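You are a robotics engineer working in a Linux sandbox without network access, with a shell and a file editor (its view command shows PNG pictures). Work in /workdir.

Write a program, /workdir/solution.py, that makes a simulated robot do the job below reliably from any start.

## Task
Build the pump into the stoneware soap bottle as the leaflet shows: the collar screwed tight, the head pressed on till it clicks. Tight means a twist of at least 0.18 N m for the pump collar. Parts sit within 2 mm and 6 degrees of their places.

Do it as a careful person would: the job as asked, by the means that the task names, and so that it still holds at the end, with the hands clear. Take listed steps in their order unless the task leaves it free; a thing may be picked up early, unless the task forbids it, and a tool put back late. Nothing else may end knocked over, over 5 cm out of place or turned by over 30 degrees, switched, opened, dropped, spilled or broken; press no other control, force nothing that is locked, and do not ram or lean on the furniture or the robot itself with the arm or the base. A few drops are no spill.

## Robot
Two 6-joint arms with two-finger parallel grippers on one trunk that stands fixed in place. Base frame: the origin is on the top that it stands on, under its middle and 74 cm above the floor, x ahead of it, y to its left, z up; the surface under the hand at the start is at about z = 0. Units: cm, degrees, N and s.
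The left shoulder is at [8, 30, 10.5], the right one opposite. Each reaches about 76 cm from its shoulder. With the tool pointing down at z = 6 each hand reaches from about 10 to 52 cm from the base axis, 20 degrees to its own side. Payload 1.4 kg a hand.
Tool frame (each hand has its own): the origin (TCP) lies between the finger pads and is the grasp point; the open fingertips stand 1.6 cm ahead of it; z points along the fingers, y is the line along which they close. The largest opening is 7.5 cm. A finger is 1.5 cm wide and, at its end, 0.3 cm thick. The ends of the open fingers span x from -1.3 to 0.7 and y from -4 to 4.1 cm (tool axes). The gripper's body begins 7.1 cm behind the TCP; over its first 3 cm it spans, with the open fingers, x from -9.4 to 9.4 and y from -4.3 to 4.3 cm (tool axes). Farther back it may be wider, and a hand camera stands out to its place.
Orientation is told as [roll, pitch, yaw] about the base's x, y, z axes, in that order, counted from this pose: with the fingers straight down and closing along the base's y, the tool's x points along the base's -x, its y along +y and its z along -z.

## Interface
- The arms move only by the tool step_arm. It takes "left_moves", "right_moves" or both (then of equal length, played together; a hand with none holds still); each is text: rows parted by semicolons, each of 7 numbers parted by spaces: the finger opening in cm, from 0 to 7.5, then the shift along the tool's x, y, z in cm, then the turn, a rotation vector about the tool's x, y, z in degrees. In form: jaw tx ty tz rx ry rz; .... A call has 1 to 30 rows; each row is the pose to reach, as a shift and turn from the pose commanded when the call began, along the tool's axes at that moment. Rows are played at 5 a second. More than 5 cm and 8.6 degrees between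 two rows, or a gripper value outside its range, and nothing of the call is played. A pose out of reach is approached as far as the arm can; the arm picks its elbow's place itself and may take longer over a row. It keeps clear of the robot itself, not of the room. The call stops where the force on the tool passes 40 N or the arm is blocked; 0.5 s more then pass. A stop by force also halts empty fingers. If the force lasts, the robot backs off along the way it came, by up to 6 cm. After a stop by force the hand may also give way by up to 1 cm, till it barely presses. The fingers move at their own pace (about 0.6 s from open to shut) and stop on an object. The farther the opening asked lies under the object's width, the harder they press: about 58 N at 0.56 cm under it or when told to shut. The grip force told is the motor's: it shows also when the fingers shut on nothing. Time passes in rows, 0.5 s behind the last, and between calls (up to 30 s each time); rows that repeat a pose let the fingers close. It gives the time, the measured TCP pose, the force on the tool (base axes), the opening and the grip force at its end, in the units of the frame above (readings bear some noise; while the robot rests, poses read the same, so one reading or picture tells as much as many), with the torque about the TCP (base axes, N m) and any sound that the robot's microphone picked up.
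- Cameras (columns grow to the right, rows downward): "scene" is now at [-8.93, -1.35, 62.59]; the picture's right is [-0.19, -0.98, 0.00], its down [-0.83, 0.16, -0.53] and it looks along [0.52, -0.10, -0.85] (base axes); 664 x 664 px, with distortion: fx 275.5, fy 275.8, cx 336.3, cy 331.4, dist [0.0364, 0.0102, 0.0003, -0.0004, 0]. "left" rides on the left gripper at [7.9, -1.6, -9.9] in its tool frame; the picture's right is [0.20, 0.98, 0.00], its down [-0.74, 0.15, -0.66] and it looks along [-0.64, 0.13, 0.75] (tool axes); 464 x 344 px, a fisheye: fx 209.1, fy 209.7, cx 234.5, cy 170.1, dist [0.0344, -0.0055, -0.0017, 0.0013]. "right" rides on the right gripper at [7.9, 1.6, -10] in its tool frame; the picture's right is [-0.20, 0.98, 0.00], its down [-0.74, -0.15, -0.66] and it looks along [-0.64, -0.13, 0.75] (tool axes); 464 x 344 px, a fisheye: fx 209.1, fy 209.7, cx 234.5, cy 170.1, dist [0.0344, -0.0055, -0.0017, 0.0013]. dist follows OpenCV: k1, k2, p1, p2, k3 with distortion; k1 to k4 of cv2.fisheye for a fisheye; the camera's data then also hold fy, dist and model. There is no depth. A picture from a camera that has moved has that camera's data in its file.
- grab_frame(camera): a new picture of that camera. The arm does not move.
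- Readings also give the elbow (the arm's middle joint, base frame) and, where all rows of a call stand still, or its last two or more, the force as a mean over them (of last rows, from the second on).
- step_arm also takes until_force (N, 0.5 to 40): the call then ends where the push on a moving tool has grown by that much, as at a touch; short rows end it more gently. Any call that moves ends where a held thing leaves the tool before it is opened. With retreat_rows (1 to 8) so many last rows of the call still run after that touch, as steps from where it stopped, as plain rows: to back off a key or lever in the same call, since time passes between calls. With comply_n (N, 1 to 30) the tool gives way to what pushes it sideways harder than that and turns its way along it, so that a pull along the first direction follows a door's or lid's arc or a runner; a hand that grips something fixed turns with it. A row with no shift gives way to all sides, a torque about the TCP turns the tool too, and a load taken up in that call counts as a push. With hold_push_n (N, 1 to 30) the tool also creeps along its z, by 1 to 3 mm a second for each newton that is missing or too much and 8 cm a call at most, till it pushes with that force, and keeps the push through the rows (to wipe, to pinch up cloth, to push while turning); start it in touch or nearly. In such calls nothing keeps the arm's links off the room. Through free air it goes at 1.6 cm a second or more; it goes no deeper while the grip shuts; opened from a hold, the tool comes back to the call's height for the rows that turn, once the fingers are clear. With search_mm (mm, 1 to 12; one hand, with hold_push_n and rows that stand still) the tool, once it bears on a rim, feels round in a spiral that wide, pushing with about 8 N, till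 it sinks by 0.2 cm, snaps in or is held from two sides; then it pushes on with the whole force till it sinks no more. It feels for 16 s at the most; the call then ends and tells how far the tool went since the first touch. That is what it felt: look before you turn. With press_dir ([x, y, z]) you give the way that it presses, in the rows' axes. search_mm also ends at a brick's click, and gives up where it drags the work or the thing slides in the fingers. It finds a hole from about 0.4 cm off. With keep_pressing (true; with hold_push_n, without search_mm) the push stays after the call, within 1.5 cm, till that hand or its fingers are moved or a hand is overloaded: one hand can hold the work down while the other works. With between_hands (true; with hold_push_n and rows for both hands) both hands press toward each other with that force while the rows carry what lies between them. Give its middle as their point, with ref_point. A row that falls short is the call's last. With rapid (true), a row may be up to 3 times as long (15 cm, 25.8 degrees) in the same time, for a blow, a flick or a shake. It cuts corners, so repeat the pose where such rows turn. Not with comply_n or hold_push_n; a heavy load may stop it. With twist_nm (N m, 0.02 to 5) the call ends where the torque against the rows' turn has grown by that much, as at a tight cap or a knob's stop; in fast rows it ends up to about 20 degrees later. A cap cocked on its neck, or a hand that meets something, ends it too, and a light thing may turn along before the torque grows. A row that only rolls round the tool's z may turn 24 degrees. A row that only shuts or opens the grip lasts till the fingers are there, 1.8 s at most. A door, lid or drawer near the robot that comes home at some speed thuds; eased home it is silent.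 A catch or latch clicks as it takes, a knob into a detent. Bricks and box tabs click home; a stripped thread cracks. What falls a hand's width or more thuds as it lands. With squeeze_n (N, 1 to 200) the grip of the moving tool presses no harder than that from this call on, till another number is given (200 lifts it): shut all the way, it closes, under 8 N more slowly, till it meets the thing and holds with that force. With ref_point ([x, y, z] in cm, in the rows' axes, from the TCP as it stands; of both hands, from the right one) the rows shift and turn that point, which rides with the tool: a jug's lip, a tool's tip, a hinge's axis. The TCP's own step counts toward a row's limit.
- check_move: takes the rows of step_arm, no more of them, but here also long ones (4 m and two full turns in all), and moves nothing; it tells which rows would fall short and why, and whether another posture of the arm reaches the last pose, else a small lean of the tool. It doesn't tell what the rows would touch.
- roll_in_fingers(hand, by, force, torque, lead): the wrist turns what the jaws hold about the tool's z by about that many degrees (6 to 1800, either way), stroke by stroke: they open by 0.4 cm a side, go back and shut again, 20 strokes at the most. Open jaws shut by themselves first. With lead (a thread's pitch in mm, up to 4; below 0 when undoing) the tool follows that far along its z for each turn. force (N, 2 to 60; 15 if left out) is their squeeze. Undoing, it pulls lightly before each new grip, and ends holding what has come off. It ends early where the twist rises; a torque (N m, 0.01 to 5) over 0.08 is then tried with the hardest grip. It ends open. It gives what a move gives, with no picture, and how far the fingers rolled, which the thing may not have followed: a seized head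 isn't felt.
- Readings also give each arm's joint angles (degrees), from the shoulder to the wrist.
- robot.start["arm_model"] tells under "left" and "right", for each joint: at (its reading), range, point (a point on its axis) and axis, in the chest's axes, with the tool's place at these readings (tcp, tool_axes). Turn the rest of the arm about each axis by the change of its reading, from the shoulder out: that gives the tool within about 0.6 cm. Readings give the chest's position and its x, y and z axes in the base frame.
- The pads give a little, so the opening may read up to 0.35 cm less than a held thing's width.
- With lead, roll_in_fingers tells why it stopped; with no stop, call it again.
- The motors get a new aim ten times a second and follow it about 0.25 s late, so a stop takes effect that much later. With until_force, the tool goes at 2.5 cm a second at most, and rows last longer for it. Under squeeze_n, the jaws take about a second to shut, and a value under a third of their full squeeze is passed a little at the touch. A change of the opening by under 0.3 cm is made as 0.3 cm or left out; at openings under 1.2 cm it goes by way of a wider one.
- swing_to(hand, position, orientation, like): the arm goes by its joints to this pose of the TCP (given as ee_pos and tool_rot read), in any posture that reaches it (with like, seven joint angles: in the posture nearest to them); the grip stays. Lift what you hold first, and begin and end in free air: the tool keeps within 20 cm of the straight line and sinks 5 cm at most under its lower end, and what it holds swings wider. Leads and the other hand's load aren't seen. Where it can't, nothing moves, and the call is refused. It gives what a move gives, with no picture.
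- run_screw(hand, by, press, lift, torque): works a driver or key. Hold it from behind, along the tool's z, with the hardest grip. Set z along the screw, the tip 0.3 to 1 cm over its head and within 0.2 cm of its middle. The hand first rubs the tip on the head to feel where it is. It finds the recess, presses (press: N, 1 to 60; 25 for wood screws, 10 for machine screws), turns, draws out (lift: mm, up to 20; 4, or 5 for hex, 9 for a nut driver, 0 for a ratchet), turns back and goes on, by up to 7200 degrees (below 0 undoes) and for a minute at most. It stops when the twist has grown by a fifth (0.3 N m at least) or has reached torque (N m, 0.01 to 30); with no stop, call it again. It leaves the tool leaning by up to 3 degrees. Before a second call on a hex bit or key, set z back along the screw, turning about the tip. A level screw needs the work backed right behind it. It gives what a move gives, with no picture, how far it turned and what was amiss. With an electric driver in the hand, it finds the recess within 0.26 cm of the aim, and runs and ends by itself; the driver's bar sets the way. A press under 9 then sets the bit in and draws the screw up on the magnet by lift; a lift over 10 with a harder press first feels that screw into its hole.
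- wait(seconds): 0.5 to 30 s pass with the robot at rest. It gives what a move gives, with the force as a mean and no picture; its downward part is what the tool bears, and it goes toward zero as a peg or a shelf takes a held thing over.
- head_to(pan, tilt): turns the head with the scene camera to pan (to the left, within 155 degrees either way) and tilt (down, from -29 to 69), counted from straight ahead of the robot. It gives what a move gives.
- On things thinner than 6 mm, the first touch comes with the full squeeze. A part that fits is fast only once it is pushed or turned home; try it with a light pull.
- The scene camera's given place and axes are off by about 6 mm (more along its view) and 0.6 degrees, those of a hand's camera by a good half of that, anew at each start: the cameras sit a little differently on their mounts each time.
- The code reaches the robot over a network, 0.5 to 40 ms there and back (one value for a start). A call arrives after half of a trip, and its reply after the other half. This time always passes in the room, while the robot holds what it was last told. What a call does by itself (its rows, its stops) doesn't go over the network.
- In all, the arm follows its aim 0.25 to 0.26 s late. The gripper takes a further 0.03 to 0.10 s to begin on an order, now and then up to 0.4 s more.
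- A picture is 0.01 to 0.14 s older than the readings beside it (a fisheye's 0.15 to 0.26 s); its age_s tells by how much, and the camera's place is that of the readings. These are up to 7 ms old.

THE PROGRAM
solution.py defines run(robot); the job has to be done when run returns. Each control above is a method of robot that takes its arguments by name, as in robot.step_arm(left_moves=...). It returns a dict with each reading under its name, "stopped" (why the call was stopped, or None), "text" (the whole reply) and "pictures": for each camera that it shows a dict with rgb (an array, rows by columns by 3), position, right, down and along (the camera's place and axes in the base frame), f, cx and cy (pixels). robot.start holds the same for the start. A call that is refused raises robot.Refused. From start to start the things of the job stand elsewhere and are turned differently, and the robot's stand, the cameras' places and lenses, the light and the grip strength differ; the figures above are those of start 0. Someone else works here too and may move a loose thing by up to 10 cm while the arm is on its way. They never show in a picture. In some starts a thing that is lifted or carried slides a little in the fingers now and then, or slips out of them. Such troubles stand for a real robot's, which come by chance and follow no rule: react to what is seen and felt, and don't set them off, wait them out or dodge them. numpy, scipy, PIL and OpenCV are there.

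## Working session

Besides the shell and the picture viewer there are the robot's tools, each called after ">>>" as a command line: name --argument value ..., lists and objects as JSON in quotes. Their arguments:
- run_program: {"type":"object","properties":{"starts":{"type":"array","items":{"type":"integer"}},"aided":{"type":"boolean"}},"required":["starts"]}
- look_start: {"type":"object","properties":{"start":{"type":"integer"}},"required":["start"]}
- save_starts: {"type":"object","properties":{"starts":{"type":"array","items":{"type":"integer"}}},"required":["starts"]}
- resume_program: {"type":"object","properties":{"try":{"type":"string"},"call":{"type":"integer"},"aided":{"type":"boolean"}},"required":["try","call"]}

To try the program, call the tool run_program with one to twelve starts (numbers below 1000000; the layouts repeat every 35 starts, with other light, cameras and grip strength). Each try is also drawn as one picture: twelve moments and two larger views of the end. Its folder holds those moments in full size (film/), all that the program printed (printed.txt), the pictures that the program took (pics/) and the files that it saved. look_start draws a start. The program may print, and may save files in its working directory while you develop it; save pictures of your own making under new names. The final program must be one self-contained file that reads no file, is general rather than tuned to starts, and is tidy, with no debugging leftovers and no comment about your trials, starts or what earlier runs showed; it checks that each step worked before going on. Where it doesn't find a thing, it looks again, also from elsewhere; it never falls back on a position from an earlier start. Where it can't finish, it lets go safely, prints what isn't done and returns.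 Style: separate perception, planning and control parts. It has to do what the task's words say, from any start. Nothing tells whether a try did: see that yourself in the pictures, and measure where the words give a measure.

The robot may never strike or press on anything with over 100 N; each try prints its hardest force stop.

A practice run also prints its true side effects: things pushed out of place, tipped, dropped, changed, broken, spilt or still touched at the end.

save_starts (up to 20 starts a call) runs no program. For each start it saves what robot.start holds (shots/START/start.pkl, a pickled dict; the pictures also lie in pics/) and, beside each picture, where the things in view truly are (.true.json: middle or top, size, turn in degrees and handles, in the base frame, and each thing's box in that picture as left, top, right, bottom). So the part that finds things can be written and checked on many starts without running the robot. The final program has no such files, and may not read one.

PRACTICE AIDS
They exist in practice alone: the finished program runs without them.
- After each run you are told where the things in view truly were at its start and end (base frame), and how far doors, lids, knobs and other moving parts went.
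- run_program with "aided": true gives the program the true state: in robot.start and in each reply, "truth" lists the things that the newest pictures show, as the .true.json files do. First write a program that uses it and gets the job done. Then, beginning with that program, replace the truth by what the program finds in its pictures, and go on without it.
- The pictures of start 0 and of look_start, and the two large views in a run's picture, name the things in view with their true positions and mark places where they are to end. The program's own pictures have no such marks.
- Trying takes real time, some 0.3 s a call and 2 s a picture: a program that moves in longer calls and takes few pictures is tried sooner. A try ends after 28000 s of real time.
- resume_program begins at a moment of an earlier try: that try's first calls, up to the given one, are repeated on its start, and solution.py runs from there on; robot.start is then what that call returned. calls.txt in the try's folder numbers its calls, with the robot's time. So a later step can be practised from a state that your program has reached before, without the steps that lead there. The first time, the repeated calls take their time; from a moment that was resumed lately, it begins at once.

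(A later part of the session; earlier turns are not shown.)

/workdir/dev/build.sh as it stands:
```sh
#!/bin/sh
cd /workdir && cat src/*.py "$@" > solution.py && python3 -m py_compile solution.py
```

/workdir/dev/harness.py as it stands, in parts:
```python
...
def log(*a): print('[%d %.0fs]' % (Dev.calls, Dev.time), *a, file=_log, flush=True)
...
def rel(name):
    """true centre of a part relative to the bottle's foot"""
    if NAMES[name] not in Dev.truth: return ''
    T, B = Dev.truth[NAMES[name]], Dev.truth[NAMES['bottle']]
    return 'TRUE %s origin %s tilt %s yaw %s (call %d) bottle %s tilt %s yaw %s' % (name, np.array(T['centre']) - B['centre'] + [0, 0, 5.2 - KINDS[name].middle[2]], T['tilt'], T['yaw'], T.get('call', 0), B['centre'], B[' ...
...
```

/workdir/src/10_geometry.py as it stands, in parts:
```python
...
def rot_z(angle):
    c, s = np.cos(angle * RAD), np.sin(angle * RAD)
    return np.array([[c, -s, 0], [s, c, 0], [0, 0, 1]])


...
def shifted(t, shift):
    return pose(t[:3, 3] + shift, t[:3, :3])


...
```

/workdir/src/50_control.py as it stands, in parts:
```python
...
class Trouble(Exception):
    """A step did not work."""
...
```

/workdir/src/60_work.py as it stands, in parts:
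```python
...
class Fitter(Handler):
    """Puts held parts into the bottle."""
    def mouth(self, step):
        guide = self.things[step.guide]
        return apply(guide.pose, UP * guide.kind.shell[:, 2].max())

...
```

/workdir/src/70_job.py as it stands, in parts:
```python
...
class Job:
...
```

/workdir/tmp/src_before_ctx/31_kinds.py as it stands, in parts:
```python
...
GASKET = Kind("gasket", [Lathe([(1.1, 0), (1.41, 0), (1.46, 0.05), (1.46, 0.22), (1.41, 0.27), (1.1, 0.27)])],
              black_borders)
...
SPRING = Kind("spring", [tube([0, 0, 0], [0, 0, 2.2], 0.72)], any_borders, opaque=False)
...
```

```bash
cd /workdir && cat src/60_work.py | sed -n 1,420p
```

```text
# ======================================================================================
# CONTROL 2: getting about, taking parts and putting them in
# ======================================================================================


def note(*words):
    pass


class Mover:
    """Takes the hands from place to place."""

    def __init__(self, link, eyes, finder):
        self.link, self.arms, self.eyes, self.finder = link, link.arms, eyes, finder
        self.room, self.things = eyes.room, eyes.room.things
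        self.planner = Planner(self.room, self.arms)
        self.watcher = None

    def other(self, arm):
        return self.arms[OTHER[arm.hand]]

    def posture(self, arm, tool, margin=-2):
        q = self.planner.joints(arm.hand, tool, margin)
        if q is None:
            raise Trouble(f"the {arm.hand} arm does not reach")
        return q

    def _drive(self, arm, goal, need):
        """Follows a route with this much room, if there is one; tells whether the arm arrived."""
        if not self.room.steadied and self.finder.bottle_has_moved():
            raise Trouble("the bottle has been moved")
        if not arm.counted:
            arm.recount()
        route = self.planner.route(arm.hand, goal, need) if self.planner.clearance(arm.hand, goal) > 0.3 else None
        return bool(route) and arm.follow(route, pace=2.8 if arm.held else 3.5, hold=2)

    def travel(self, arm, goal):
        for need in (2.0, 2.0, 1.2, 0.6):
            if self._drive(arm, goal, need):
                return
            note("no way", arm.hand, need, self.planner.clearance(arm.hand, goal), self.planner.clearance(arm.hand, arm.angles))
            if not self.room.steadied:
                self.park(self.other(arm))
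        raise Trouble(f"the {arm.hand} arm finds no way")

    def park(self, arm):
        rest = self.planner.rest(arm.hand)
        if arm is self.watcher:
            self.watcher = None
        return np.abs(arm.angles - rest).max() < 3 or self._drive(arm, rest, 2.0) or self._drive(arm, rest, 0.8)

    def make_room(self, arm, tools, gap):
        """Parks the other arm if it is near any of these poses."""
        figures = [arm.figure(self.posture(arm, tool), gap) for tool in tools]
        if min(spheres_apart(figure.spheres, self.other(arm).standing.spheres) for figure in figures) < 6:
            self.park(self.other(arm))

    def withdraw(self, arm):
        """Takes a hand straight out of a tight place: upwards, or backwards where that is roomier."""
        def roominess(way):
            postures = [self.planner.joints(arm.hand, shifted(arm.tool, way * far), -2) for far in (0.7, 1.5, 3)]
            return sum(-9 if q is None else min(1, self.planner.clearance(arm.hand, q)) for q in postures)

        for _ in range(5):
            if self.planner.clearance(arm.hand, arm.angles) > 1.2:
                return
            way = UP if arm.held else max((UP, -arm.tool[:3, 2]), key=roominess)
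            if not arm.line(shifted(arm.tool, way * 3)):
                return

    def look_at(self, arm, points, distances, elevations, skip=(), earlier=()):
        """A picture that has some points in plain view, from another side than the earlier ones; or None."""
        target, screens = points.mean(0), [self.other(arm).standing, *self.room.obstacles(skip)]

        def cost(spot):
            q, eye = spot
            turn = min([60] + [angle_between(eye - target, picture.eye - target) for picture in earlier])
            return sweep(q - arm.angles) - 200 * self.planner.view(arm.hand, q, points, screens).mean() - 1.5 * turn

        spots = self.planner.lookouts(arm.hand, target, distances, elevations, 2.0, 16)
        if not spots:
            return None
        self.travel(arm, min(spots, key=cost)[0])
        return self.eyes.look(arm.hand)

    def post(self, arm, target, tall, tools, push):
        """Sends the other hand to where its camera sees the target from the side while arm takes these poses.
        It also keeps clear of where that arm is aimed when it pushes down with so many newtons."""
        other, self.watcher = self.other(arm), None
        postures = [self.posture(arm, tool) for tool in tools]
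        figures = [arm.figure(q + arm.effort(q, PUSH * push)) for q in postures[1:] if push]
        figures += [arm.figure(q) for q in postures]
        goal = self.planner.post(other.hand, target, tall, figures, min(8, 3 + self.link.crowdings))
        if goal is None:
            self.park(other)
        else:
            if self.planner.clearance(other.hand, goal) < 2:
                self.park(arm)
            self.travel(other, goal)
            other.relax()
            self.watcher = other

    def pictures(self, arm):
        self.link.call("wait", seconds=0.5)
        return [self.eyes.look(each.hand) for each in (self.watcher, arm) if each]


class Handler(Mover):
    """Takes parts, passes them from hand to hand and sets them down."""

    GRIP_GAUGE = np.diag(1 / np.array([0.1, 0.1, 0.09, 2, 2, 2]))

    def __init__(self, link, eyes, finder):
        super().__init__(link, eyes, finder)
        self.grasps = Grasps(self.planner)

    def shut_on(self, arm, name, pinch, squeeze=None):
        if pinch.width < 0.6:  # something so thin would be met with the full squeeze
            arm.fingers(pinch.width, 200, 6)
        arm.fingers(pinch.jaw, squeeze or pinch.squeeze, 8)
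        if abs(arm.gap - pinch.width) > min(0.45, 0.8 * pinch.width):
            arm.fingers(pinch.width + 1.3, 200)
            raise Missed(f"the fingers did not get hold of the {name}")

    def close_up(self, points, radius, skip=(), earlier=()):
        """A picture of something of about this radius, by the nearer hand; or None."""
        arm, near = self.arms["left" if points[:, 1].mean() > 0 else "right"], 10.5 + 0.7 * radius
        self.park(self.other(arm))
        return (self.look_at(arm, points, (near, near + 4), (35, 75), skip, earlier)
                or self.look_at(arm, points, (near + 4, near + 14), (30, 90), skip, earlier))

    def examine(self, thing):
        """Looks at a loose part from close by till it is clear how it lies; gives the pictures."""
        points, pictures = apply(thing.pose, thing.kind.shell), []
        for _ in range(4):
            picture = self.close_up(points, thing.kind.radius, [thing], pictures)
            if picture is None:
                break
            pictures.append(picture)
            if self.confirm(thing, pictures):
                break
        return pictures

    def confirm(self, thing, pictures):
        sure = self.finder.confirm(thing, pictures)
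        if sure is None:
            raise Lost(f"the {thing.kind.name} is not where it was seen", pictures)
        return sure

    def approach(self, step):
        """Brings an open hand over a part; gives the way to take it, and a last picture of it."""
        thing = self.things[step.name]
        way = self.grasps.way(step, thing)
        if way is None:
            raise Lost(f"no hand can get at the {step.name}")
        note("way", step, way)
        arm = self.arms[way.hand]
        self.make_room(arm, [thing.pose @ way.hold], way.opening)
        arm.fingers(way.opening, 200)
        self.travel(arm, self.posture(arm, shifted(thing.pose @ way.hold, UP * way.rise)))
        for _ in range(3):
            picture = self.eyes.look(arm.hand)
            if not self.finder.refine(thing, picture):
                raise Lost(f"the {step.name} is not where it was seen", [picture])
            hover = shifted(thing.pose @ way.hold, UP * way.rise)
            if np.linalg.norm(arm.miss(hover, PAD)[:2]) < 0.45:
                break
            arm.line(hover)
        return way, picture

    def grip(self, step):
        """Shuts a hand on a part where it lies; gives that arm and its way."""
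        thing = self.things[step.name]
        self.link.sounds.clear()
        pictures = self.examine(thing)
        way, picture = self.approach(step)
        if is_doubtful(thing):
            self.confirm(thing, [*pictures, picture])
            way, _ = self.approach(step)
        arm, tool = self.arms[way.hand], thing.pose @ way.hold
        arm.line(shifted(tool, UP * 0.35))
        if arm.miss(tool, PAD)[2] < -1.4:
            arm.line(shifted(tool, UP * way.rise))
            raise Trouble(f"the fingers are held up on their way to the {step.name}")
        arm.settle(tool, PAD, self.GRIP_GAUGE)
        if way.pinch.shallow and not self.finder.is_perched(thing):
            arm.dip(0.4)
            arm.relax()
        note("before grip", step, arm, tool)
        self.shut_on(arm, step.name, way.pinch)
        note("gripped", step, arm, tool)
        arm.hold(thing, way.pinch)
        return arm, way

    def take(self, step):
        arm, way = self.grip(step)
        thing, lying = arm.held, arm.held.pose
        arm.line(shifted(arm.tool, UP * (way.rise + 1)))
        self.withdraw(arm)
        if arm.feels_empty:
            self.eyes.sight(arm, [self.eyes.look(arm.hand)], True)
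            if thing.support < 0.4:
                arm.release().pose = lying
                arm.fingers(way.opening, 200)
                raise Missed(f"the {step.name} has not come up with the fingers")
        return arm

    def sight(self, arm, unsure=False):
        self.eyes.sight(arm, self.pictures(arm), unsure)
        if unsure and arm.feels_empty and arm.held.support < 0.3:
            raise Slipped(arm)

    def hand_over(self, giver, step):
        """Passes the held part to the other hand, which grips it from its other end."""
        taker, thing, self.watcher = self.other(giver), giver.held, None
        self.sight(giver, True)
        plan = self.grasps.handover(step, giver.hand, giver.pinch, inverse(thing.seat))
        if plan is None:
            self.set_down(giver)
            raise Trouble(f"the {step.name} can't be passed to the other hand")
        note("handover", plan.cost, plan.place[:3, 3])
        self.make_room(giver, [plan.place @ inverse(thing.seat)], giver.gap)
        self.travel(giver, self.posture(giver, plan.place @ inverse(thing.seat)))
        taker.fingers(plan.pinch.width + 1.2, 200)
        self.travel(taker, self.posture(taker, backed(thing.pose @ plan.hold, 4)))
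        if np.linalg.norm(thing.position - plan.place[:3, 3]) > 4:
            raise Trouble("the hands have not come together")
        self.watcher = taker
        for distance in (2.2, 0, 0):
            self.sight(giver, distance > 0)
            if distance and is_doubtful(thing):
                self.park(taker)
                self.set_down(giver)
                raise Trouble(f"it is not clear how the {step.name} is held")
            tool = backed(thing.pose @ plan.hold, distance)
            if np.linalg.norm(difference(tool, taker.tool)[:3]) > 0.6:
                taker.line(tool)
            taker.settle(tool, PAD, self.GRIP_GAUGE / (1 + distance / 2))
        note("before grip", step, taker, tool)
        self.shut_on(taker, step.name, plan.pinch)
        note("gripped", step, taker, tool)
        taker.hold(giver.release(), plan.pinch)
        giver.fingers(giver.pinch.width + 0.9, rows=4)
        giver.line(backed(giver.tool, 4))
        self.watcher = giver
        self.sight(taker, True)
        return taker

    def set_down(self, arm):
        """Puts the held part on a free spot of the board."""
        tool = self.grasps.setting_down(arm.hand, arm.held)
        if tool is None:
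            raise Trouble(f"there is no place to put the {arm.held.kind.name}")
        self.make_room(arm, [tool], arm.gap)
        self.travel(arm, self.posture(arm, shifted(tool, UP * 3)))
        arm.line(shifted(tool, UP * 0.3))
        arm.dip(0.45)
        arm.release()
        arm.relax()
        arm.fingers(arm.pinch.width + 1, rows=4)
        arm.line(shifted(arm.tool, UP * 4))

    def ready(self, arm, step):
        """The hand that holds the part well for putting it in, after handovers if need be."""
        for _ in range(3):
            if arm.pinch in step.pinches and self.grasps.fitting(arm.hand, step, inverse(arm.held.seat))[0] < np.inf:
                return arm
            arm = self.hand_over(arm, step)
        self.set_down(arm)
        raise Trouble(f"the {step.name} is held too awkwardly")


class Fitter(Handler):
    """Puts held parts into the bottle."""

    def mouth(self, step):
        guide = self.things[step.guide]
        return apply(guide.pose, UP * guide.kind.shell[:, 2].max())

    def height(self, thing):
        return apply(inverse(self.things["bottle"].pose), thing.position)[2]

    def off_centre(self, thing, step):
        return np.linalg.norm((thing.position - self.mouth(step))[:2])

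    def goal(self, arm, step, height, spin=None):
        """The tool's pose that has the held part in line with its guide, at this height."""
        bottle, mouth = self.things["bottle"], self.mouth(step)
        turn = rot_between(arm.held.axis, bottle.axis) @ arm.held.pose[:3, :3] if spin is None else rot_z(spin)
        return pose(mouth + bottle.axis * (height - (mouth - bottle.position) @ bottle.axis), turn) @ inverse(arm.held.seat)

    def sight_over_bottle(self, arm, unsure=False):
        self.sight(arm, unsure)
        bottle = self.things["bottle"]
        if bottle.points > 60 and bottle.support < 0.2:
            raise BottleLost("the bottle is not where it was")

    def line_up(self, arm, step, gate, hover=0.0, aim=(0, 0, 0), unsure=False):
        """Brings the held part into a gate. With hover, a dip by that much will centre it."""
        height, centre, tolerance = gate
        for attempt in range(7):
            self.sight_over_bottle(arm, unsure and not attempt)
            point = apply(arm.held.seat, UP * centre)
            arc = arm.rates(apply(arm.tool, point))[:, 1]
            goal = shifted(self.goal(arm, step, height), arc[:3] * hover / arc[2] + aim)
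            gauge = arm.gauge(tolerance, 0.25 if hover else max(0.13, 1.5 * tolerance), 1.5 if hover else 2.0)
            note("gate", step, arm, goal, -arm.miss(goal, point)[:3])
            if excess(gauge @ arm.miss(goal, point)).max() < 1 + attempt / 10:
                return
            self.posture(arm, goal, 0)
            arm.settle(goal, point, gauge / 0.9, 6)
        if np.linalg.norm(arm.miss(goal, point)[:3]) > 0.3 + tolerance:
            raise Trouble(f"the {step.name} can't be lined up with the bottle")

    def enter(self, arm, step):
        """Dips the part into a tight opening. Where it rests on the rim instead, it is lifted and aimed anew.
        The spring tips in the fingers then, which can't be seen well, so it is soon put down to be taken afresh."""
        rim, (depth, lift, attempts) = step.rim[0], (0.8, 1.3, 4) if step.kind is SPRING else (0.55, HOVER, 6)
        arm.line(self.goal(arm, step, rim + HOVER + 0.1))
        for attempt in range(attempts):
            aim = rot_z(137.5 * attempt)[:, 0] * 0.06 * np.sqrt(max(0, attempt - 1))
            self.line_up(arm, step, step.rim, HOVER, aim)
            arm.dip(self.height(arm.held) - rim + depth)
            if step.kind is HEAD:
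                arm.press(PUSH * 8)
            self.sight_over_bottle(arm)
            note("dipped", step, arm, self.height(arm.held) - rim)
            if self.height(arm.held) < rim - depth + 0.3 and self.off_centre(arm.held, step) < 0.5:
                return
            if step.kind is HEAD:
                arm.relax()
            arm.dip(self.height(arm.held) - rim - lift)
        if step.kind is SPRING:
            self.withdraw(arm)
            self.set_down(arm)
        raise Trouble(f"the {step.name} does not go in")

    def centre_gasket(self, arm, step):
        """Draws a gasket that lies off the middle of the neck there, with the barrel's tube."""
        gasket, gate = self.things["gasket"], (6.2, 4.4, 0.08)
        for _ in range(2):
            off = (gasket.position - self.mouth(step)) * [1, 1, 0]
            if np.linalg.norm(off) < 0.15:
                return
            for share in (0, 0.55):
                arm.line(shifted(self.goal(arm, step, gate[0]), -share * unit(off)))
            self.line_up(arm, step, gate, aim=-0.8 * unit(off))
            arm.line(self.goal(arm, step, gate[0]))
            gasket.pose = shifted(gasket.pose, -0.7 * off)
            gasket.home = gasket.seat
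            self.eyes.measure_built(gasket, self.pictures(arm), 0.05, 1, 0.2)

    def bring(self, arm, step):
        """Carries the held part to the bottle and into its opening, while the other hand watches."""
        _, spin = self.grasps.fitting(arm.hand, step, inverse(arm.held.seat))
        high = step.gates[0][0]
        self.post(arm, self.mouth(step), 2 * step.kind.radius,
                  [self.goal(arm, step, z, spin) for z in (high + 2, step.release, (high + step.release) / 2)],
                  25 * (step.kind is HEAD))
        if self.watcher and not self.eyes.measure_bottle(self.eyes.look(self.watcher.hand)):
            raise BottleLost("the bottle is not where it was")
        self.travel(arm, self.posture(arm, self.goal(arm, step, high + 1.5, spin)))
        self.sight_over_bottle(arm, True)
        last = self.things[self.room.built[-1]]
        if last.kind in (GASKET, PISTON) and last.points > 60 and last.support < 0.2:
            raise Undone(f"the {last.kind.name} is no longer in its place")
        if step.kind is not BALL and angle_between(arm.held.axis, UP) > 15:
            raise Trouble(f"the {step.name} has tipped in the fingers")
        for height in (high, step.release + 0.7):
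            self.posture(arm, self.goal(arm, step, height), 1)
        for gate in step.gates:
            if step.kind is BARREL and gate is step.gates[1]:
                self.centre_gasket(arm, step)
            if not arm.line(self.goal(arm, step, gate[0] + 0.1)):
                raise Trouble(f"the {step.name} can't be brought over the bottle")
            self.line_up(arm, step, gate)
        if step.rim:
            self.enter(arm, step)

    def on_stem(self, thing):
        """Whether this is the head and has begun to go on. It must not be lifted then, or the bottle would come along."""
        step = STEPS[-1]
        return (thing.kind is HEAD and self.off_centre(thing, step) < 0.35
                and self.height(thing) < step.rim[0] - 0.2 and angle_between(thing.axis, UP) < 12)

    def press_home(self, arm, step):
        """Presses harder and harder till the part clicks."""
        arm.fingers(0, 45)
        for _ in range(12):
            if {"snap", "click"} & set(self.link.sounds) or self.height(arm.held) < step.seat - 0.4:
                break
            if not arm.press(PUSH * 3.5):
                break
            note("pressed", arm.force, self.height(arm.held))
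        arm.relax()
        arm.relax()

    def let_go(self, arm):
        arm.release()
        arm.fingers(arm.pinch.width + 1, 200, 4)
        arm.line(shifted(arm.tool, UP * 3.5))

    def put_in(self, step, arm):
        """Puts a part in and lets go of it; arm holds it already, or is None. Gives the arm that did it."""
        if self.on_stem(self.things[step.name]):
            arm, _ = self.grip(step)
        else:
            arm = self.ready(arm or self.take(step), step)
            self.bring(arm, step)
        if step.kind is HEAD:
            self.press_home(arm, step)
        elif self.height(arm.held) > step.release + 0.25:
            arm.dip(self.height(arm.held) - step.release)
        self.let_go(arm)
        return arm

    def views_of_mouth(self, arm, step):
        """Sets of pictures of a part's seat: as the hands stand, then from other places close by."""
```

```bash
cd /workdir && sed -n 420,610p src/60_work.py
```

```text
        """Sets of pictures of a part's seat: as the hands stand, then from other places close by."""
        yield self.pictures(arm)
        self.watcher, earlier = None, []
        for _ in range(2):
            for viewer in (self.other(arm), arm):
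                earlier.append(self.look_at(viewer, self.mouth(step) + 1.5 * CIRCLE, (11, 16), (15, 50),
                                            self.things.values(), list(filter(None, earlier))))
            yield list(filter(None, earlier[-2:]))

    def find_at_mouth(self, part, step, pictures, across):
        """Measures a part in its seat, or else stuck askew at the mouth; tells whether it was found."""
        for sink in (0.2, 0.8):
            if self.eyes.measure_built(part, pictures, sink, 0.25 if step.kind is BARREL else 3, across):
                return True
            part.seat = part.home
        entering = shifted(part.pose, UP * (step.rim[0] - step.seat - 0.3 if step.rim else 0.3))
        at = None if step.kind is BARREL else self.finder.askew(part, entering, self.mouth(step), pictures)
        if at is not None:
            part.pose = at
            part.home = part.seat
        return at is not None

    def look_at_seat(self, arm, step):
        part, across = self.things[step.name], 0.15 if step.kind is GASKET else 0.05
        if not any(self.find_at_mouth(part, step, pictures, across) for pictures in self.views_of_mouth(arm, step)):
            raise Lost(f"the {step.name} is not to be seen in its place")
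        off, rise = np.linalg.norm(part.seat[:2, 3]), part.seat[2, 3] - step.seat
        note("seat", step, off, rise, angle_between(part.seat[:3, 2], UP))
        if off > 0.2 + 2.8 * across or rise > 0.2 or angle_between(part.seat[:3, 2], UP) > 6:
            raise Trouble(f"the {step.name} does not sit in its place")

    def look_inside(self, arm, step):
        if "thud" in self.link.sounds:
            self.link.sounds.clear()
            raise Lost(f"the {step.name} was heard to fall")
        for viewer in (arm, self.other(arm), arm):
            picture = self.look_at(viewer, self.mouth(step)[None], (8.5, 14), (85, 90), [self.things["barrel"]])
            if picture:
                self.eyes.measure(self.eyes.assembly(), [picture])
                lodged = self.finder.lodged_spring(picture) if step.kind is SPRING else None
                if lodged is not None:
                    self.things[step.name].pose = lodged
                    raise Trouble("the spring has lodged in the barrel's mouth")
                if self.finder.is_inside(step.kind, picture):
                    return
            self.park(viewer)
        raise Lost(f"the {step.name} is not to be seen in the barrel")


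class Screwer(Fitter):
    """Screws the collar down."""

    LEFT_OVER = 70  # degrees of thread that are left for the hand that tightens
    BEARING = 14  # N on the collar that keep the bottle from turning along
    TWIST = 0.42  # N m, well over what counts as tight, since the readings are rough

    def swivel(self, arm, start, angle, **options):
        """Turns the tool on about the bottle's axis till it is at this angle from start, anticlockwise
        from above. With the collar in its fingers it follows the thread."""
        foot, turn = self.things["bottle"].position, difference(arm.tool, start)[5]
        lead = UP * THREAD_PITCH / 360 * (arm.jaw == 0)
        return arm.follow([self.posture(arm, shifted(turned(start, rot_z(each), foot), lead * each))
                           for each in np.linspace(turn, angle, int(abs(angle - turn) / 6.5) + 2)[1:]], 3, **options)

    def collar_grip(self, step, plan, turn=0.0):
        return pose(self.things[step.name].position) @ step.pinch.hold(plan.spin - turn, plan.lean)

    def thread_left(self, arm, step):
        """By how many degrees the collar has still to turn, going by its height."""
        collar, pictures = self.things[step.name], self.pictures(arm)
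        if not self.eyes.measure_built(collar, pictures, 0.15, 1):
            self.eyes.measure_bottle(pictures[0])
            raise Trouble("the collar is not to be seen on the bottle")
        note("stroke", step, arm, self.height(collar))
        return (self.height(collar) - COLLAR_TIGHT) / THREAD_PITCH * 360

    def grip_collar(self, arm, step, plan):
        tool = self.collar_grip(step, plan)
        if np.abs(difference(tool, arm.tool)).max() > 0.6:
            arm.line(tool)
        arm.settle(tool, PAD, np.diag(1 / np.array([0.1, 0.1, 0.2, 1.5, 1.5, 5])), 5)
        self.shut_on(arm, step.name, step.pinch, 40)
        return arm.tool

    def swing_back(self, arm, step, plan):
        turn = wrap(heading(self.collar_grip(step, plan)[:3, 1]) - heading(arm.tool[:3, 1]))
        self.swivel(arm, arm.tool, turn)

    def run_down(self, step):
        """Turns the collar nearly home in long strokes, bearing down on it to keep the bottle still."""
        plan = self.grasps.spinning(step)
        if plan is None:
            return
        arm, opening = self.arms[plan.hand], step.pinch.width + 1.2
        self.post(arm, self.things[step.name].position + UP, 2,
                  [shifted(self.collar_grip(step, plan, share * plan.angle), UP * rise)
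                   for share, rise in ((0, 4), (0, 0), (0.25, 0), (0.75, 0), (1, 0), (1, 4), (0.5, 0))], self.BEARING)
        arm.fingers(opening, 200)
        self.travel(arm, self.posture(arm, shifted(self.collar_grip(step, plan), UP * 3.5)))
        lefts = [self.thread_left(arm, step)]
        while lefts[-1] > self.LEFT_OVER + 25 and (len(lefts) < 6 or lefts[-6] - lefts[-1] > 1.5 * plan.angle):
            start, angle = self.grip_collar(arm, step, plan), min(plan.angle, lefts[-1] - self.LEFT_OVER)
            arm.press(PUSH * self.BEARING)
            self.swivel(arm, start, -angle, wrench=PUSH * self.BEARING)
            arm.relax()
            arm.fingers(opening)
            self.swing_back(arm, step, plan)
            lefts.append(self.thread_left(arm, step))
        arm.line(shifted(arm.tool, UP * 3.5))

    def twist(self, arm):
        """The torque on a hand about the bottle's axis."""
        lever = (arm.position - self.things["bottle"].position) / 100
        return arm.moment[2] + np.cross(lever, arm.force)[2]

    def steady(self, holder, tool):
        """Takes hold of the bottle's body."""
        bottle = self.things["bottle"]
        offset = tool[:3, 3] - bottle.position
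        holder.fingers(7.5, 200)
        self.travel(holder, self.posture(holder, backed(tool, 5)))
        for distance in (2.5, 0):
            self.eyes.measure(self.eyes.assembly(), self.pictures(holder))
            tool = pose(bottle.position + offset, tool[:3, :3])
            holder.line(backed(tool, distance))
        holder.settle(tool, PAD, self.GRIP_GAUGE / 1.5)
        self.shut_on(holder, "bottle", BODY_PINCH)
        self.room.steadied = holder

    def unsteady(self):
        holder, self.room.steadied = self.room.steadied, None
        holder.relax()
        holder.fingers(7.5, 200, 4)
        holder.line(backed(holder.tool, 5))

    def twist_stroke(self, arm, holder, start, longest):
        """Turns the collar step by step, both arms braced for the torque; tells whether it got tight."""
        braced = turn = firm = twist = 0
        for _ in range(2 * longest):
            if turn >= longest:
                break
            turn = -difference(arm.tool, start)[5] + (3 if twist < 0.12 else 1)
            if not self.swivel(arm, start, -turn, wrench=np.eye(6)[5] * -braced, hold=2):
                break
            twist = self.twist(arm)
            note("tighten", turn, twist, self.twist(holder), arm, holder, start)
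            firm += min(twist, -self.twist(holder)) > 0.7 * self.TWIST
            if twist >= self.TWIST or firm > 7:
                return True
            if twist > max(0.12, braced):
                holder.press(np.eye(6)[5] * (twist - braced), 1)
                braced = twist
        return False

    def tighten(self, step):
        """Turns the collar tight with one hand while the other holds the bottle."""
        plan, hold = self.grasps.tightening(step) or (None, None)
        if plan is None:
            raise Trouble("the hands can't get at the bottle and the collar together")
        arm, opening = self.arms[plan.hand], step.pinch.width + 1.2
        holder, self.watcher = self.other(arm), None
        note("tightening", plan, hold)
        self.park(holder)
        arm.fingers(opening, 200)
        self.travel(arm, self.posture(arm, backed(self.collar_grip(step, plan), 4)))
        self.watcher = arm
        self.steady(holder, hold)
        self.watcher = holder
        left, tight = self.thread_left(arm, step), False
        for _ in range(int((max(left, 0) + 200) / plan.angle) + 1):
            tight = self.twist_stroke(arm, holder, self.grip_collar(arm, step, plan), plan.angle)
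            for _ in range(2):
                arm.relax()
                holder.relax()
            arm.fingers(opening)
            if tight:
                break
            self.swing_back(arm, step, plan)
            self.thread_left(arm, step)
        arm.line(backed(arm.tool, 4))
        self.unsteady()
        if not tight:
            raise Trouble("the collar does not get tight")
        return arm

    def screw(self, step):
        self.run_down(step)
        arm = self.tighten(step)
        if self.thread_left(arm, step) > 200:
            raise Trouble("the collar has stuck before it is home")
```

```bash
cd /workdir && cat src/70_job.py
```

```text
# ======================================================================================
# THE JOB: the leaflet's steps in their order, each checked and tried again if it failed
# ======================================================================================


class Job:
    ATTEMPTS = 15
    HEAD_TURNS = [(0, 58), (15, 50), (-15, 50), (0, 66)]

    def __init__(self, robot):
        self.link = Link(robot)
        self.arms, self.eyes = self.link.arms, Eyes(self.link)
        self.room = self.finder = self.worker = None
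        self.overview = None  # a picture of the table before any part was taken
        self.to_do = [step.name for step in STEPS]
        self.released = {}  # the parts that have been let go over the bottle, each with its arm

    def _scene_pictures(self):
        """The first picture of the scene camera, then new ones with the head turned."""
        yield self.link.robot.start["pictures"]["scene"]
        for pan, tilt in self.HEAD_TURNS:
            self.link.call("head_to", pan=pan, tilt=tilt)
            yield self.link.call("grab_frame", camera="scene")["pictures"]["scene"]

    def get_bearings(self):
        """Finds the board, the leaflet and the bottle."""
        for data in self._scene_pictures():
            picture = Picture(data)
            picture.screens = [arm.standing for arm in self.arms.values()]
            board = self.eyes.find_board(picture)
            if board:
                self.room = self.eyes.room = Room(board)
                self.finder, picture = Finder(self.eyes), self.eyes.develop("scene", data)
                self.finder.find_leaflet(picture)
                if self.finder.find_bottle(picture):
                    self.worker = Screwer(self.link, self.eyes, self.finder)
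                    return
        raise Trouble("the board with the bottle is not to be seen")

    def _insist(self, move, *arguments):
        """Tries a move again if the bottle was moved meanwhile; tells whether it was made."""
        for _ in range(2):
            try:
                move(*arguments)
                return True
            except Slipped:
                raise
            except Trouble as trouble:
                print(trouble)
        return False

    def park(self):
        for arm in self.arms.values():
            self._insist(self.worker.park, arm)

    def survey(self, arm):
        """Pictures of a hand's side of the table from several directions."""
        pictures = [self.eyes.look(arm.hand) for q in survey_postures(self.worker.planner, arm.hand, 3)
                    if self._insist(self.worker.travel, arm, q)]
        self._insist(self.worker.park, arm)
        return pictures

    def take_stock(self, pictures):
        """Finds the parts in these pictures. The gasket and the ball are first taken to be on their pegs."""
        things = self.room.things
        for name in self.to_do:
            things.pop(name, None)
        for kind in PEG_SEATS:
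            self.room.expect_on_peg(kind)
        for kind in LOOKS:
            if kind.name not in things:
                self.finder.find(kind, pictures)

    def prepare(self):
        """Learns how the arms differ from their readings, and where the parts are."""
        for hand, arm in self.arms.items():
            self.eyes.learn_fingers(self.eyes.develop(hand, self.link.robot.start["pictures"][hand]))
            arm.recount()
        self.park()
        for hand, arm in self.arms.items():
            self.eyes.learn_fingers(self.eyes.look(hand))
            arm.fingers(1.4)
            self.eyes.learn_fingers(self.eyes.look(hand))
        self.take_stock([self.eyes.look("scene")])
        pictures = [picture for arm in self.arms.values() for picture in self.survey(arm)]
        self.overview = self.eyes.look("scene")
        self.take_stock([self.overview, *pictures])

    def search(self, step, pictures):
        """Looks for a part wherever something has turned up, then all over the table with the scene camera
        and with each hand's, and last in the bottle or on its peg."""
        self.park()
        kind, scene = step.kind, self.eyes.look("scene")
        pictures = [scene, *pictures]
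        for place in self.finder.newcomers(kind, scene, self.overview):
            pictures += filter(None, [self.worker.close_up(place + kind.radius * CIRCLE / 2, 2 * kind.radius)])
            if self.finder.find(kind, pictures, 0.35 if kind in (BALL, SPRING) else 0.5, place):
                return
        for arm, least in zip((None, *self.arms.values()), (0.52, 0.48, 0.33)):
            pictures += self.survey(arm) if arm else []
            if self.finder.find(kind, pictures, least):
                return
        self.finder.letdowns.clear()
        if step.name in self.released:
            self.room.things[step.name], arm = self.released[step.name]
            self.check(step, arm)
        elif step.kind in PEG_SEATS:
            self.room.expect_on_peg(step.kind)
        else:
            raise Lost(f"the {step.name} is not to be found")

    def holding(self):
        return next((arm for arm in self.arms.values() if arm.held), None)

    def check(self, step, arm):
        """Makes sure that a part which was let go over the bottle sits in its place."""
        part, bottle = self.room.things[step.name], self.room.things["bottle"]
        self.released[step.name] = part, arm
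        part.ride(bottle)
        seat = pose(UP * step.seat, rot_between(part.seat[:3, 2], UP) @ part.seat[:3, :3])
        part.home, part.seat, part.play = seat, seat, spread([0.05, 0.05, 0.04], [0.3, 0.3, 0])
        self.room.built.append(step.name)
        try:
            if step.kind in (BALL, SPRING):
                self.worker.look_inside(arm, step)
            else:
                self.worker.look_at_seat(arm, step)
        except Trouble:
            self.room.built.remove(step.name)
            raise

    def free_hands(self):
        for arm in sorted(self.arms.values(), key=lambda arm: arm is self.room.steadied):
            arm.relax()
            if arm.held and self.worker.on_stem(arm.held):
                arm.release()
            if arm.held is None and arm.jaw < 0.5:
                arm.fingers(arm.gap + 1.2, 200, 4)
            self.worker.withdraw(arm)
        self.room.steadied = None

    def recover(self, step, trouble):
        """Gets the hands clear after a trouble, and forgets what has turned out wrong."""
        self.free_hands()
        part, letdowns = self.room.things.get(step.name), self.finder.letdowns
        if isinstance(trouble, BottleLost):
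            self.park()
            self.finder.bottle_has_moved()
        elif part is None or self.holding() or step.name in self.room.built:
            return
        elif isinstance(trouble, Slipped):
            if self.worker.off_centre(part, step) < 1.2:
                self.check(step, trouble.arm)
            else:
                del self.room.things[step.name]
        elif isinstance(trouble, (Lost, Missed)):
            letdowns.append(apply(part.pose, part.kind.middle))
            if isinstance(trouble, Lost) or len(letdowns) > 1:
                del self.room.things[step.name]

    def go_back(self):
        """Puts down what is held, so that the step before can be taken anew."""
        self.to_do.insert(0, self.room.built.pop())
        del self.room.things[self.to_do[0]]
        self.worker.set_down(self.holding())

    def build(self, step):
        trouble, disproofs = None, []
        self.finder.letdowns, self.link.crowdings = [], 0
        for _ in range(self.ATTEMPTS):
            try:
                if trouble:
                    self.recover(step, trouble)
                if step.name not in self.room.things:
                    self.search(step, disproofs)
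                if step.name not in self.room.built:
                    self.check(step, self.worker.put_in(step, self.holding()))
                if step.kind is COLLAR:
                    self.worker.screw(step)
                self.to_do.remove(step.name)
                return
            except Undone as error:
                print(error)
                return self.go_back()
            except Trouble as error:
                print(error)
                trouble = error
                disproofs = disproofs[-2:] + error.pictures if isinstance(error, Lost) else []
        raise Trouble(f"the {step.name} could not be fitted")

    def clear_away(self):
        """Puts down what is still held and takes the hands away."""
        try:
            self.free_hands()
            if self.holding():
                self._insist(self.worker.set_down, self.holding())
        except Slipped as trouble:
            print(trouble)
        self.park()

    def run(self):
        try:
            self.get_bearings()
            self.prepare()
            for _ in range(2 * len(STEPS)):
                if self.to_do:
                    self.build(STEPS[-len(self.to_do)])
        except Trouble as trouble:
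            print(trouble)
        if self.worker:
            self.clear_away()
        print("Not done: " + ", ".join(self.to_do) if self.to_do else "The pump is built.")


def run(robot):
    Job(robot).run()
```

```bash
cd /workdir && cat > dev/f3.py <<'EOF'

# practice only: gasket laid off centre
_rng = np.random.default_rng(int(time.time() * 1000) % 100000 + os.getpid())
_mode = {'off': rot_z(_rng.uniform(0, 360))[:, 0] * _rng.uniform(0.25, 0.5)}
_goal = Fitter.goal
def goal(self, arm, step, height, spin=None):
    return shifted(_goal(self, arm, step, height, spin), _mode['off'] * (step.kind is GASKET))
Fitter.goal = goal
_centre = Fitter.centre_gasket
def centre(self, arm, step):
    log('CENTRE before', _mode['off'], rel('gasket'), self.things['gasket'].position - self.mouth(step))
    _centre(self, arm, step)
    log('CENTRE after', rel('gasket'), self.things['gasket'].position - self.mouth(step))
Fitter.centre_gasket = centre
_build2 = Job.build
def build2(self, step):
    if step.kind is SPRING: raise Trouble('enough')
    _build2(self, step)
Job.build = build2
EOF
sh dev/build.sh dev/harness.py dev/f3.py; cat dev/sum.sh dev/g.sh
```

```text
#!/bin/sh
# one line a run: dips by part, sayings, real time
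for d in /workdir/runs/$1*; do
  printf "%s dips" ${d##*_}; for p in spring piston collar head; do printf " %s" $(grep -c "dipped $p" $d/log.txt); done
  printf " gates %s twist %s " $(grep -c "] gate" $d/log.txt) $(grep "tighten turn" $d/log.txt | tail -1 | sed 's/.*twist \([^ ]*\) holder \([^ ]*\).*/\1\/\2/')
  grep "END TRUE \(gasket\|ball\|spring\|collar\|head\)" $d/log.txt | sed 's/.*origin \[ *[^ ]* *[^ ]* *\([^] ]*\) *\].*/\1/' | tr '\n' ' '
  grep -c "snap" $d/log.txt | tr '\n' ' '; tail -1 $d/log.txt | sed 's/.*real/real/; s/ cpu.*//'
done
#!/bin/sh
# g.sh run pattern width count
grep "$2" /workdir/runs/$1/log.txt | grep -v "None \['stops so far: [0-9]*'\]" | sed 's/  */ /g; s/\[ /[/g; s/(call [0-9]*) //' | cut -c1-${3:-170} | head -${4:-25}
```

>>> run_program --starts '[301,302,305,307,309,310]' --aided true

```text
start 301: the program ran to its end; ended at 313 s after 199 calls; force stops 0; side effects: none; picture: runs/044_start301/film.png
truly, at the start (base frame, cm): stoneware bottle middle [35.8, -5.2, 6.4], turned 74.0 degrees; neck gasket middle [26.7, 6.4, 2.3], turned -90.0 degrees; pump barrel middle [44.1, -6.9, 2.2], turned -48.0 degrees; valve ball middle [26.2, -9.1, 2.9], turned -90.0 degrees; pump spring middle [45.3, 0.1, 2.3], turned 113.0 degrees; pump piston middle [32.3, 7.6, 3.0], turned 157.0 degrees; pump collar middle [45.4, -15.8, 2.7], turned 178.0 degrees; pump head middle [16.4, -16.2, 1.4], turned -87.0 degrees; salts carton middle [54.5, 55.5, 1.0], turned -175.0 degrees; blue work board middle [32.2, -1.2, 2.4], turned -90.0 degrees; soap pump leaflet middle [65.2, -7.8, 13.3], turned -89.0 degrees; lavender soap middle [54.0, 63.5, 1.1], turned 175.0 degrees; nail brush middle [66.0, 55.5, 1.1], turned 170.0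 degrees; gift box leaflet middle [35.1, 70.0, 13.3], turned 90.0 degrees; upper deck middle [18.5, 65.0, 1.0], turned -90.0 degrees; boat funnel middle [9.5, 58.5, 2.2], turned -90.0 degrees
truly, at the end (base frame, cm): stoneware bottle middle [33.7, -9.6, 6.4], turned 76.0 degrees; neck gasket middle [33.7, -9.7, 11.8], turned 165.0 degrees; pump barrel middle [33.7, -9.7, 7.6], turned -173.0 degrees; valve ball middle [33.7, -9.6, 8.8], turned 137.0 degrees; pump spring middle [45.3, 0.1, 2.3], turned 113.0 degrees; pump piston middle [32.3, 7.6, 3.0], turned 157.0 degrees; pump collar middle [45.4, -15.8, 2.7], turned 178.0 degrees; pump head middle [16.4, -16.2, 1.4], turned -87.0 degrees; blue work board middle [32.2, -1.2, 2.4], turned -90.0 degrees; upper deck middle [18.5, 65.0, 1.0], turned -90.0 degrees; salts carton middle [54.5, 55.5, 1.0], turned -175.0 degrees; gift box leaflet middle [35.1, 70.0, 13.3], turned 90.0 degrees
the bottle has been moved
enough
Not done: spring, piston, collar, head

start 302: the program ran to its end; ended at 1497 s after 723 calls; force stops 0; side effects: pump gasket on the floor; picture: runs/044_start302/film.png
truly, at the start (base frame, cm): stoneware bottle middle [30.7, 8.3, 6.4], turned 115.0 degrees; neck gasket middle [21.2, 12.0, 2.3], turned -87.0 degrees; pump barrel middle [39.8, -2.9, 2.2], turned -121.0 degrees; pump spring middle [42.6, -7.2, 1.1], turned -127.0 degrees; pump piston middle [22.4, 1.7, 3.0], turned -100.0 degrees; pump collar middle [41.6, -12.7, 2.7], turned 7.0 degrees; pump head middle [33.3, -19.7, 1.1], turned -82.0 degrees; blue work board middle [27.1, 4.8, 2.4], turned -87.0 degrees; soap pump leaflet middle [58.7, 4.0, 13.3], turned -88.0 degrees; salts carton middle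 [49.5, 65.5, 1.0], turned -175.0 degrees; nail brush middle [61.0, 65.5, 1.1], turned 170.0 degrees
truly, at the end (base frame, cm): stoneware bottle middle [30.6, 8.2, 6.4], turned 112.0 degrees; pump barrel middle [39.8, -2.9, 2.2], turned -121.0 degrees; valve ball middle [21.6, -3.5, 2.9], turned -87.0 degrees; pump spring middle [42.6, -7.2, 1.1], turned -127.0 degrees; pump piston middle [22.4, 1.7, 3.0], turned -100.0 degrees; pump collar middle [41.6, -12.7, 2.7], turned 7.0 degrees; pump head middle [33.3, -19.7, 1.1], turned -82.0 degrees; blue work board middle [27.1, 4.8, 2.4], turned -87.0 degrees; soap pump leaflet middle [58.7, 4.0, 13.3], turned -88.0 degrees; salts carton middle [49.5, 65.5, 1.0], turned -175.0 degrees
the gasket has slipped out of the fingers
the gasket is not to be seen in its place
the gasket is not to be seen in its place
the gasket is not to be seen in its place
the gasket is not to be seen in its place
the gasket is not to be seen in its place
the gasket is not to be seen in its place
the gasket is not to be seen in its place
the gasket is not to be seen in its place
the gasket is not to be seen in its place
the gasket is not to be seen in its place
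the gasket is not to be seen in its place
the gasket is not to be seen in its place
the gasket is not to be seen in its place
the fingers did not get hold of the gasket
the gasket could not be fitted
Not done: gasket, barrel, ball, spring, piston, collar, head

start 305: the program ran to its end; ended at 284 s after 182 calls; force stops 0; side effects: none; picture: runs/044_start305/film.png
truly, at the start (base frame, cm): stoneware bottle middle [34.6, 4.0, 6.4], turned -89.0 degrees; neck gasket middle [28.0, 11.5, 2.3], turned -89.0 degrees; pump barrel middle [26.5, 2.8, 2.2], turned -91.0 degrees; valve ball middle [27.7, -4.0, 2.9], turned -89.0 degrees; pump spring middle [43.6, -0.1, 2.3], turned -73.0 degrees; pump piston middle [38.8, 12.5, 3.0], turned -150.0 degrees; pump collar middle [46.7, 7.6, 2.7], turned -85.0 degrees; pump head middle [35.5, -17.2, 1.1], turned 111.0 degrees; blue work board middle [33.6, 4.0, 2.4], turned -89.0 degrees; soap pump leaflet middle [63.5, 8.3, 13.3], turned -89.0 degrees; salts carton middle [54.5, 60.5, 1.0], turned -175.0 degrees; nail brush middle [66.0, 60.5, 1.1], turned 170.0 degrees; lavender soap middle [54.0, 68.5, 1.1], turned 175.0 degrees
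truly, at the end (base frame, cm): stoneware bottle middle [34.6, 4.0, 6.4], turned -89.0 degrees; neck gasket middle [34.6, 4.0, 11.8], turned 180.0 degrees; pump barrel middle [34.6, 4.0, 7.6], turned 79.0 degrees; valve ball middle [34.6, 4.0, 8.8], turned -157.0 degrees; pump spring middle [43.6, -0.1, 2.3], turned -73.0 degrees; pump piston middle [38.8, 12.5, 3.0], turned -150.0 degrees; pump collar middle [46.7, 7.6, 2.7], turned -85.0 degrees; pump head middle [35.5, -17.2, 1.1], turned 111.0 degrees; blue work board middle [33.6, 4.0, 2.4], turned -89.0 degrees; boat funnel middle [9.5, 63.5, 2.2], turned -90.0 degrees; upper deck middle [18.5, 70.0, 1.0], turned -90.0 degrees; boat funnel middle [9.5, 69.0, 2.2], turned -90.0 degrees; salts carton middle [54.5, 60.5, 1.0], turned -175.0 degrees; soap pump leaflet middle [63.5, 8.3, 13.3], turned -89.0 degrees
enough
Not done: spring, piston, collar, head

start 307: the program ran to its end; ended at 305 s after 196 calls; force stops 0; side effects: none; picture: runs/044_start307/film.png
truly, at the start (base frame, cm): stoneware bottle middle [38.2, -10.7, 6.4], turned 167.0 degrees; neck gasket middle [26.3, -2.5, 2.3], turned -93.0 degrees; pump barrel middle [20.1, -4.3, 2.3], turned 57.0 degrees; valve ball middle [25.0, -18.0, 2.9], turned -93.0 degrees; pump spring middle [40.8, -1.7, 2.3], turned -131.0 degrees; pump piston middle [31.5, -9.9, 3.0], turned 24.0 degrees; pump collar middle [21.0, 7.2, 2.7], turned -20.0 degrees; pump head middle [29.7, -26.8, 2.3], turned 3.0 degrees; soap pump leaflet middle [61.4, -18.3, 13.3], turned -91.0 degrees; blue work board middle [31.4, -10.3, 2.4], turned -93.0 degrees; salts carton middle [54.5, 45.5, 1.0], turned -175.0 degrees; lavender soap middle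 [54.0, 53.5, 1.1], turned 175.0 degrees; gift box leaflet middle [35.1, 60.0, 13.3], turned 90.0 degrees; upper deck middle [18.5, 55.0, 1.0], turned -90.0 degrees; balm tin middle [65.5, 53.5, 1.0], turned 90.0 degrees; boat funnel middle [9.5, 48.5, 2.2], turned -90.0 degrees
truly, at the end (base frame, cm): stoneware bottle middle [38.2, -10.7, 6.4], turned 167.0 degrees; neck gasket middle [38.2, -10.7, 11.8], turned -155.0 degrees; pump barrel middle [38.3, -10.7, 7.6], turned -46.0 degrees; pump spring middle [40.8, -1.7, 2.3], turned -131.0 degrees; pump piston middle [31.5, -9.9, 3.0], turned 24.0 degrees; pump collar middle [21.0, 7.2, 2.7], turned -20.0 degrees; pump head middle [29.7, -26.8, 2.3], turned 3.0 degrees; blue work board middle [31.4, -10.3, 2.4], turned -93.0 degrees; upper deck middle [18.5, 55.0, 1.0], turned -90.0 degrees; gift box leaflet middle [35.1, 60.0, 13.3], turned 90.0 degrees; salts carton middle [54.5, 45.5, 1.0], turned -175.0 degrees; soap pump leaflet middle [61.4, -18.3, 13.3], turned -91.0 degrees; lavender soap middle [54.0, 53.5, 1.1], turned 175.0 degrees
enough
Not done: spring, piston, collar, head

start 309: the program ran to its end; ended at 359 s after 222 calls; force stops 0; side effects: none; picture: runs/044_start309/film.png
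truly, at the start (base frame, cm): stoneware bottle middle [39.1, 3.8, 6.4], turned -115.0 degrees; neck gasket middle [27.4, 16.8, 2.3], turned -93.0 degrees; pump barrel middle [41.5, 17.7, 2.2], turned -73.0 degrees; pump spring middle [43.2, 12.4, 2.3], turned 132.0 degrees; pump piston middle [31.3, -0.3, 3.0], turned 87.0 degrees; pump collar middle [32.1, -7.4, 2.7], turned 178.0 degrees; pump head middle [20.7, 8.6, 2.3], turned -164.0 degrees; blue work board middle [32.4, 9.0, 2.4], turned -93.0 degrees; soap pump leaflet middle [63.3, -0.1, 13.3], turned -102.0 degrees; salts carton middle [54.5, 65.5, 1.0], turned -175.0 degrees
truly, at the end (base frame, cm): stoneware bottle middle [39.1, 3.8, 6.4], turned -116.0 degrees; neck gasket middle [39.1, 3.9, 11.8], turned -156.0 degrees; pump barrel middle [39.1, 3.9, 7.6], turned 81.0 degrees; valve ball middle [39.1, 3.9, 8.8], turned -154.0 degrees; pump spring middle [43.2, 12.4, 2.3], turned 132.0 degrees; pump piston middle [31.3, -0.3, 3.0], turned 87.0 degrees; pump collar middle [32.1, -7.4, 2.7], turned 178.0 degrees; pump head middle [20.7, 8.6, 2.3], turned -164.0 degrees; blue work board middle [32.4, 9.0, 2.4], turned -93.0 degrees
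the bottle is not where it was
enough
Not done: spring, piston, collar, head

start 310: the program ran to its end; ended at 313 s after 196 calls; force stops 0; side effects: none; picture: runs/044_start310/film.png
truly, at the start (base frame, cm): stoneware bottle middle [38.3, -6.2, 6.4], turned -131.0 degrees; neck gasket middle [27.1, -0.2, 2.3], turned -89.0 degrees; pump barrel middle [21.4, 2.1, 2.4], turned -98.0 degrees; valve ball middle [26.8, -15.6, 2.9], turned -89.0 degrees; pump spring middle [30.2, 10.6, 2.3], turned -31.0 degrees; pump piston middle [31.6, -2.6, 3.0], turned 175.0 degrees; pump collar middle [45.8, -5.4, 2.7], turned -169.0 degrees; pump head middle [22.2, -16.6, 2.3], turned 11.0 degrees; blue work board middle [32.7, -7.5, 2.4], turned -89.0 degrees; salts carton middle [54.5, 55.5, 1.0], turned -175.0 degrees; soap pump leaflet middle [63.9, -6.9, 13.3], turned -92.0 degrees; lavender soap middle [54.0, 63.5, 1.1], turned 175.0 degrees; nail brush middle [66.0, 55.5, 1.1], turned 170.0 degrees; gift box leaflet middle [35.1, 70.0, 13.3], turned 90.0 degrees; upper deck middle [18.5, 65.0, 1.0], turned -90.0 degrees; boat funnel middle [9.5, 58.5, 2.2], turned -90.0 degrees
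truly, at the end (base frame, cm): stoneware bottle middle [38.3, -6.2, 6.4], turned -131.0 degrees; neck gasket middle [38.3, -6.2, 11.8], turned 166.0 degrees; pump barrel middle [38.3, -6.2, 7.6], turned 74.0 degrees; valve ball middle [38.3, -6.2, 8.8], turned -52.0 degrees; pump spring middle [30.2, 10.6, 2.3], turned -31.0 degrees; pump piston middle [31.6, -2.6, 3.0], turned 175.0 degrees; pump collar middle [45.8, -5.4, 2.7], turned -169.0 degrees; pump head middle [22.2, -16.6, 2.3], turned 11.0 degrees; blue work board middle [32.7, -7.5, 2.4], turned -89.0 degrees; boat funnel middle [9.5, 58.5, 2.2], turned -90.0 degrees; upper deck middle [18.5, 65.0, 1.0], turned -90.0 degrees; gift box leaflet middle [35.1, 70.0, 13.3], turned 90.0 degrees; salts carton middle [54.5, 55.5, 1.0], turned -175.0 degrees
enough
Not done: spring, piston, collar, head
```

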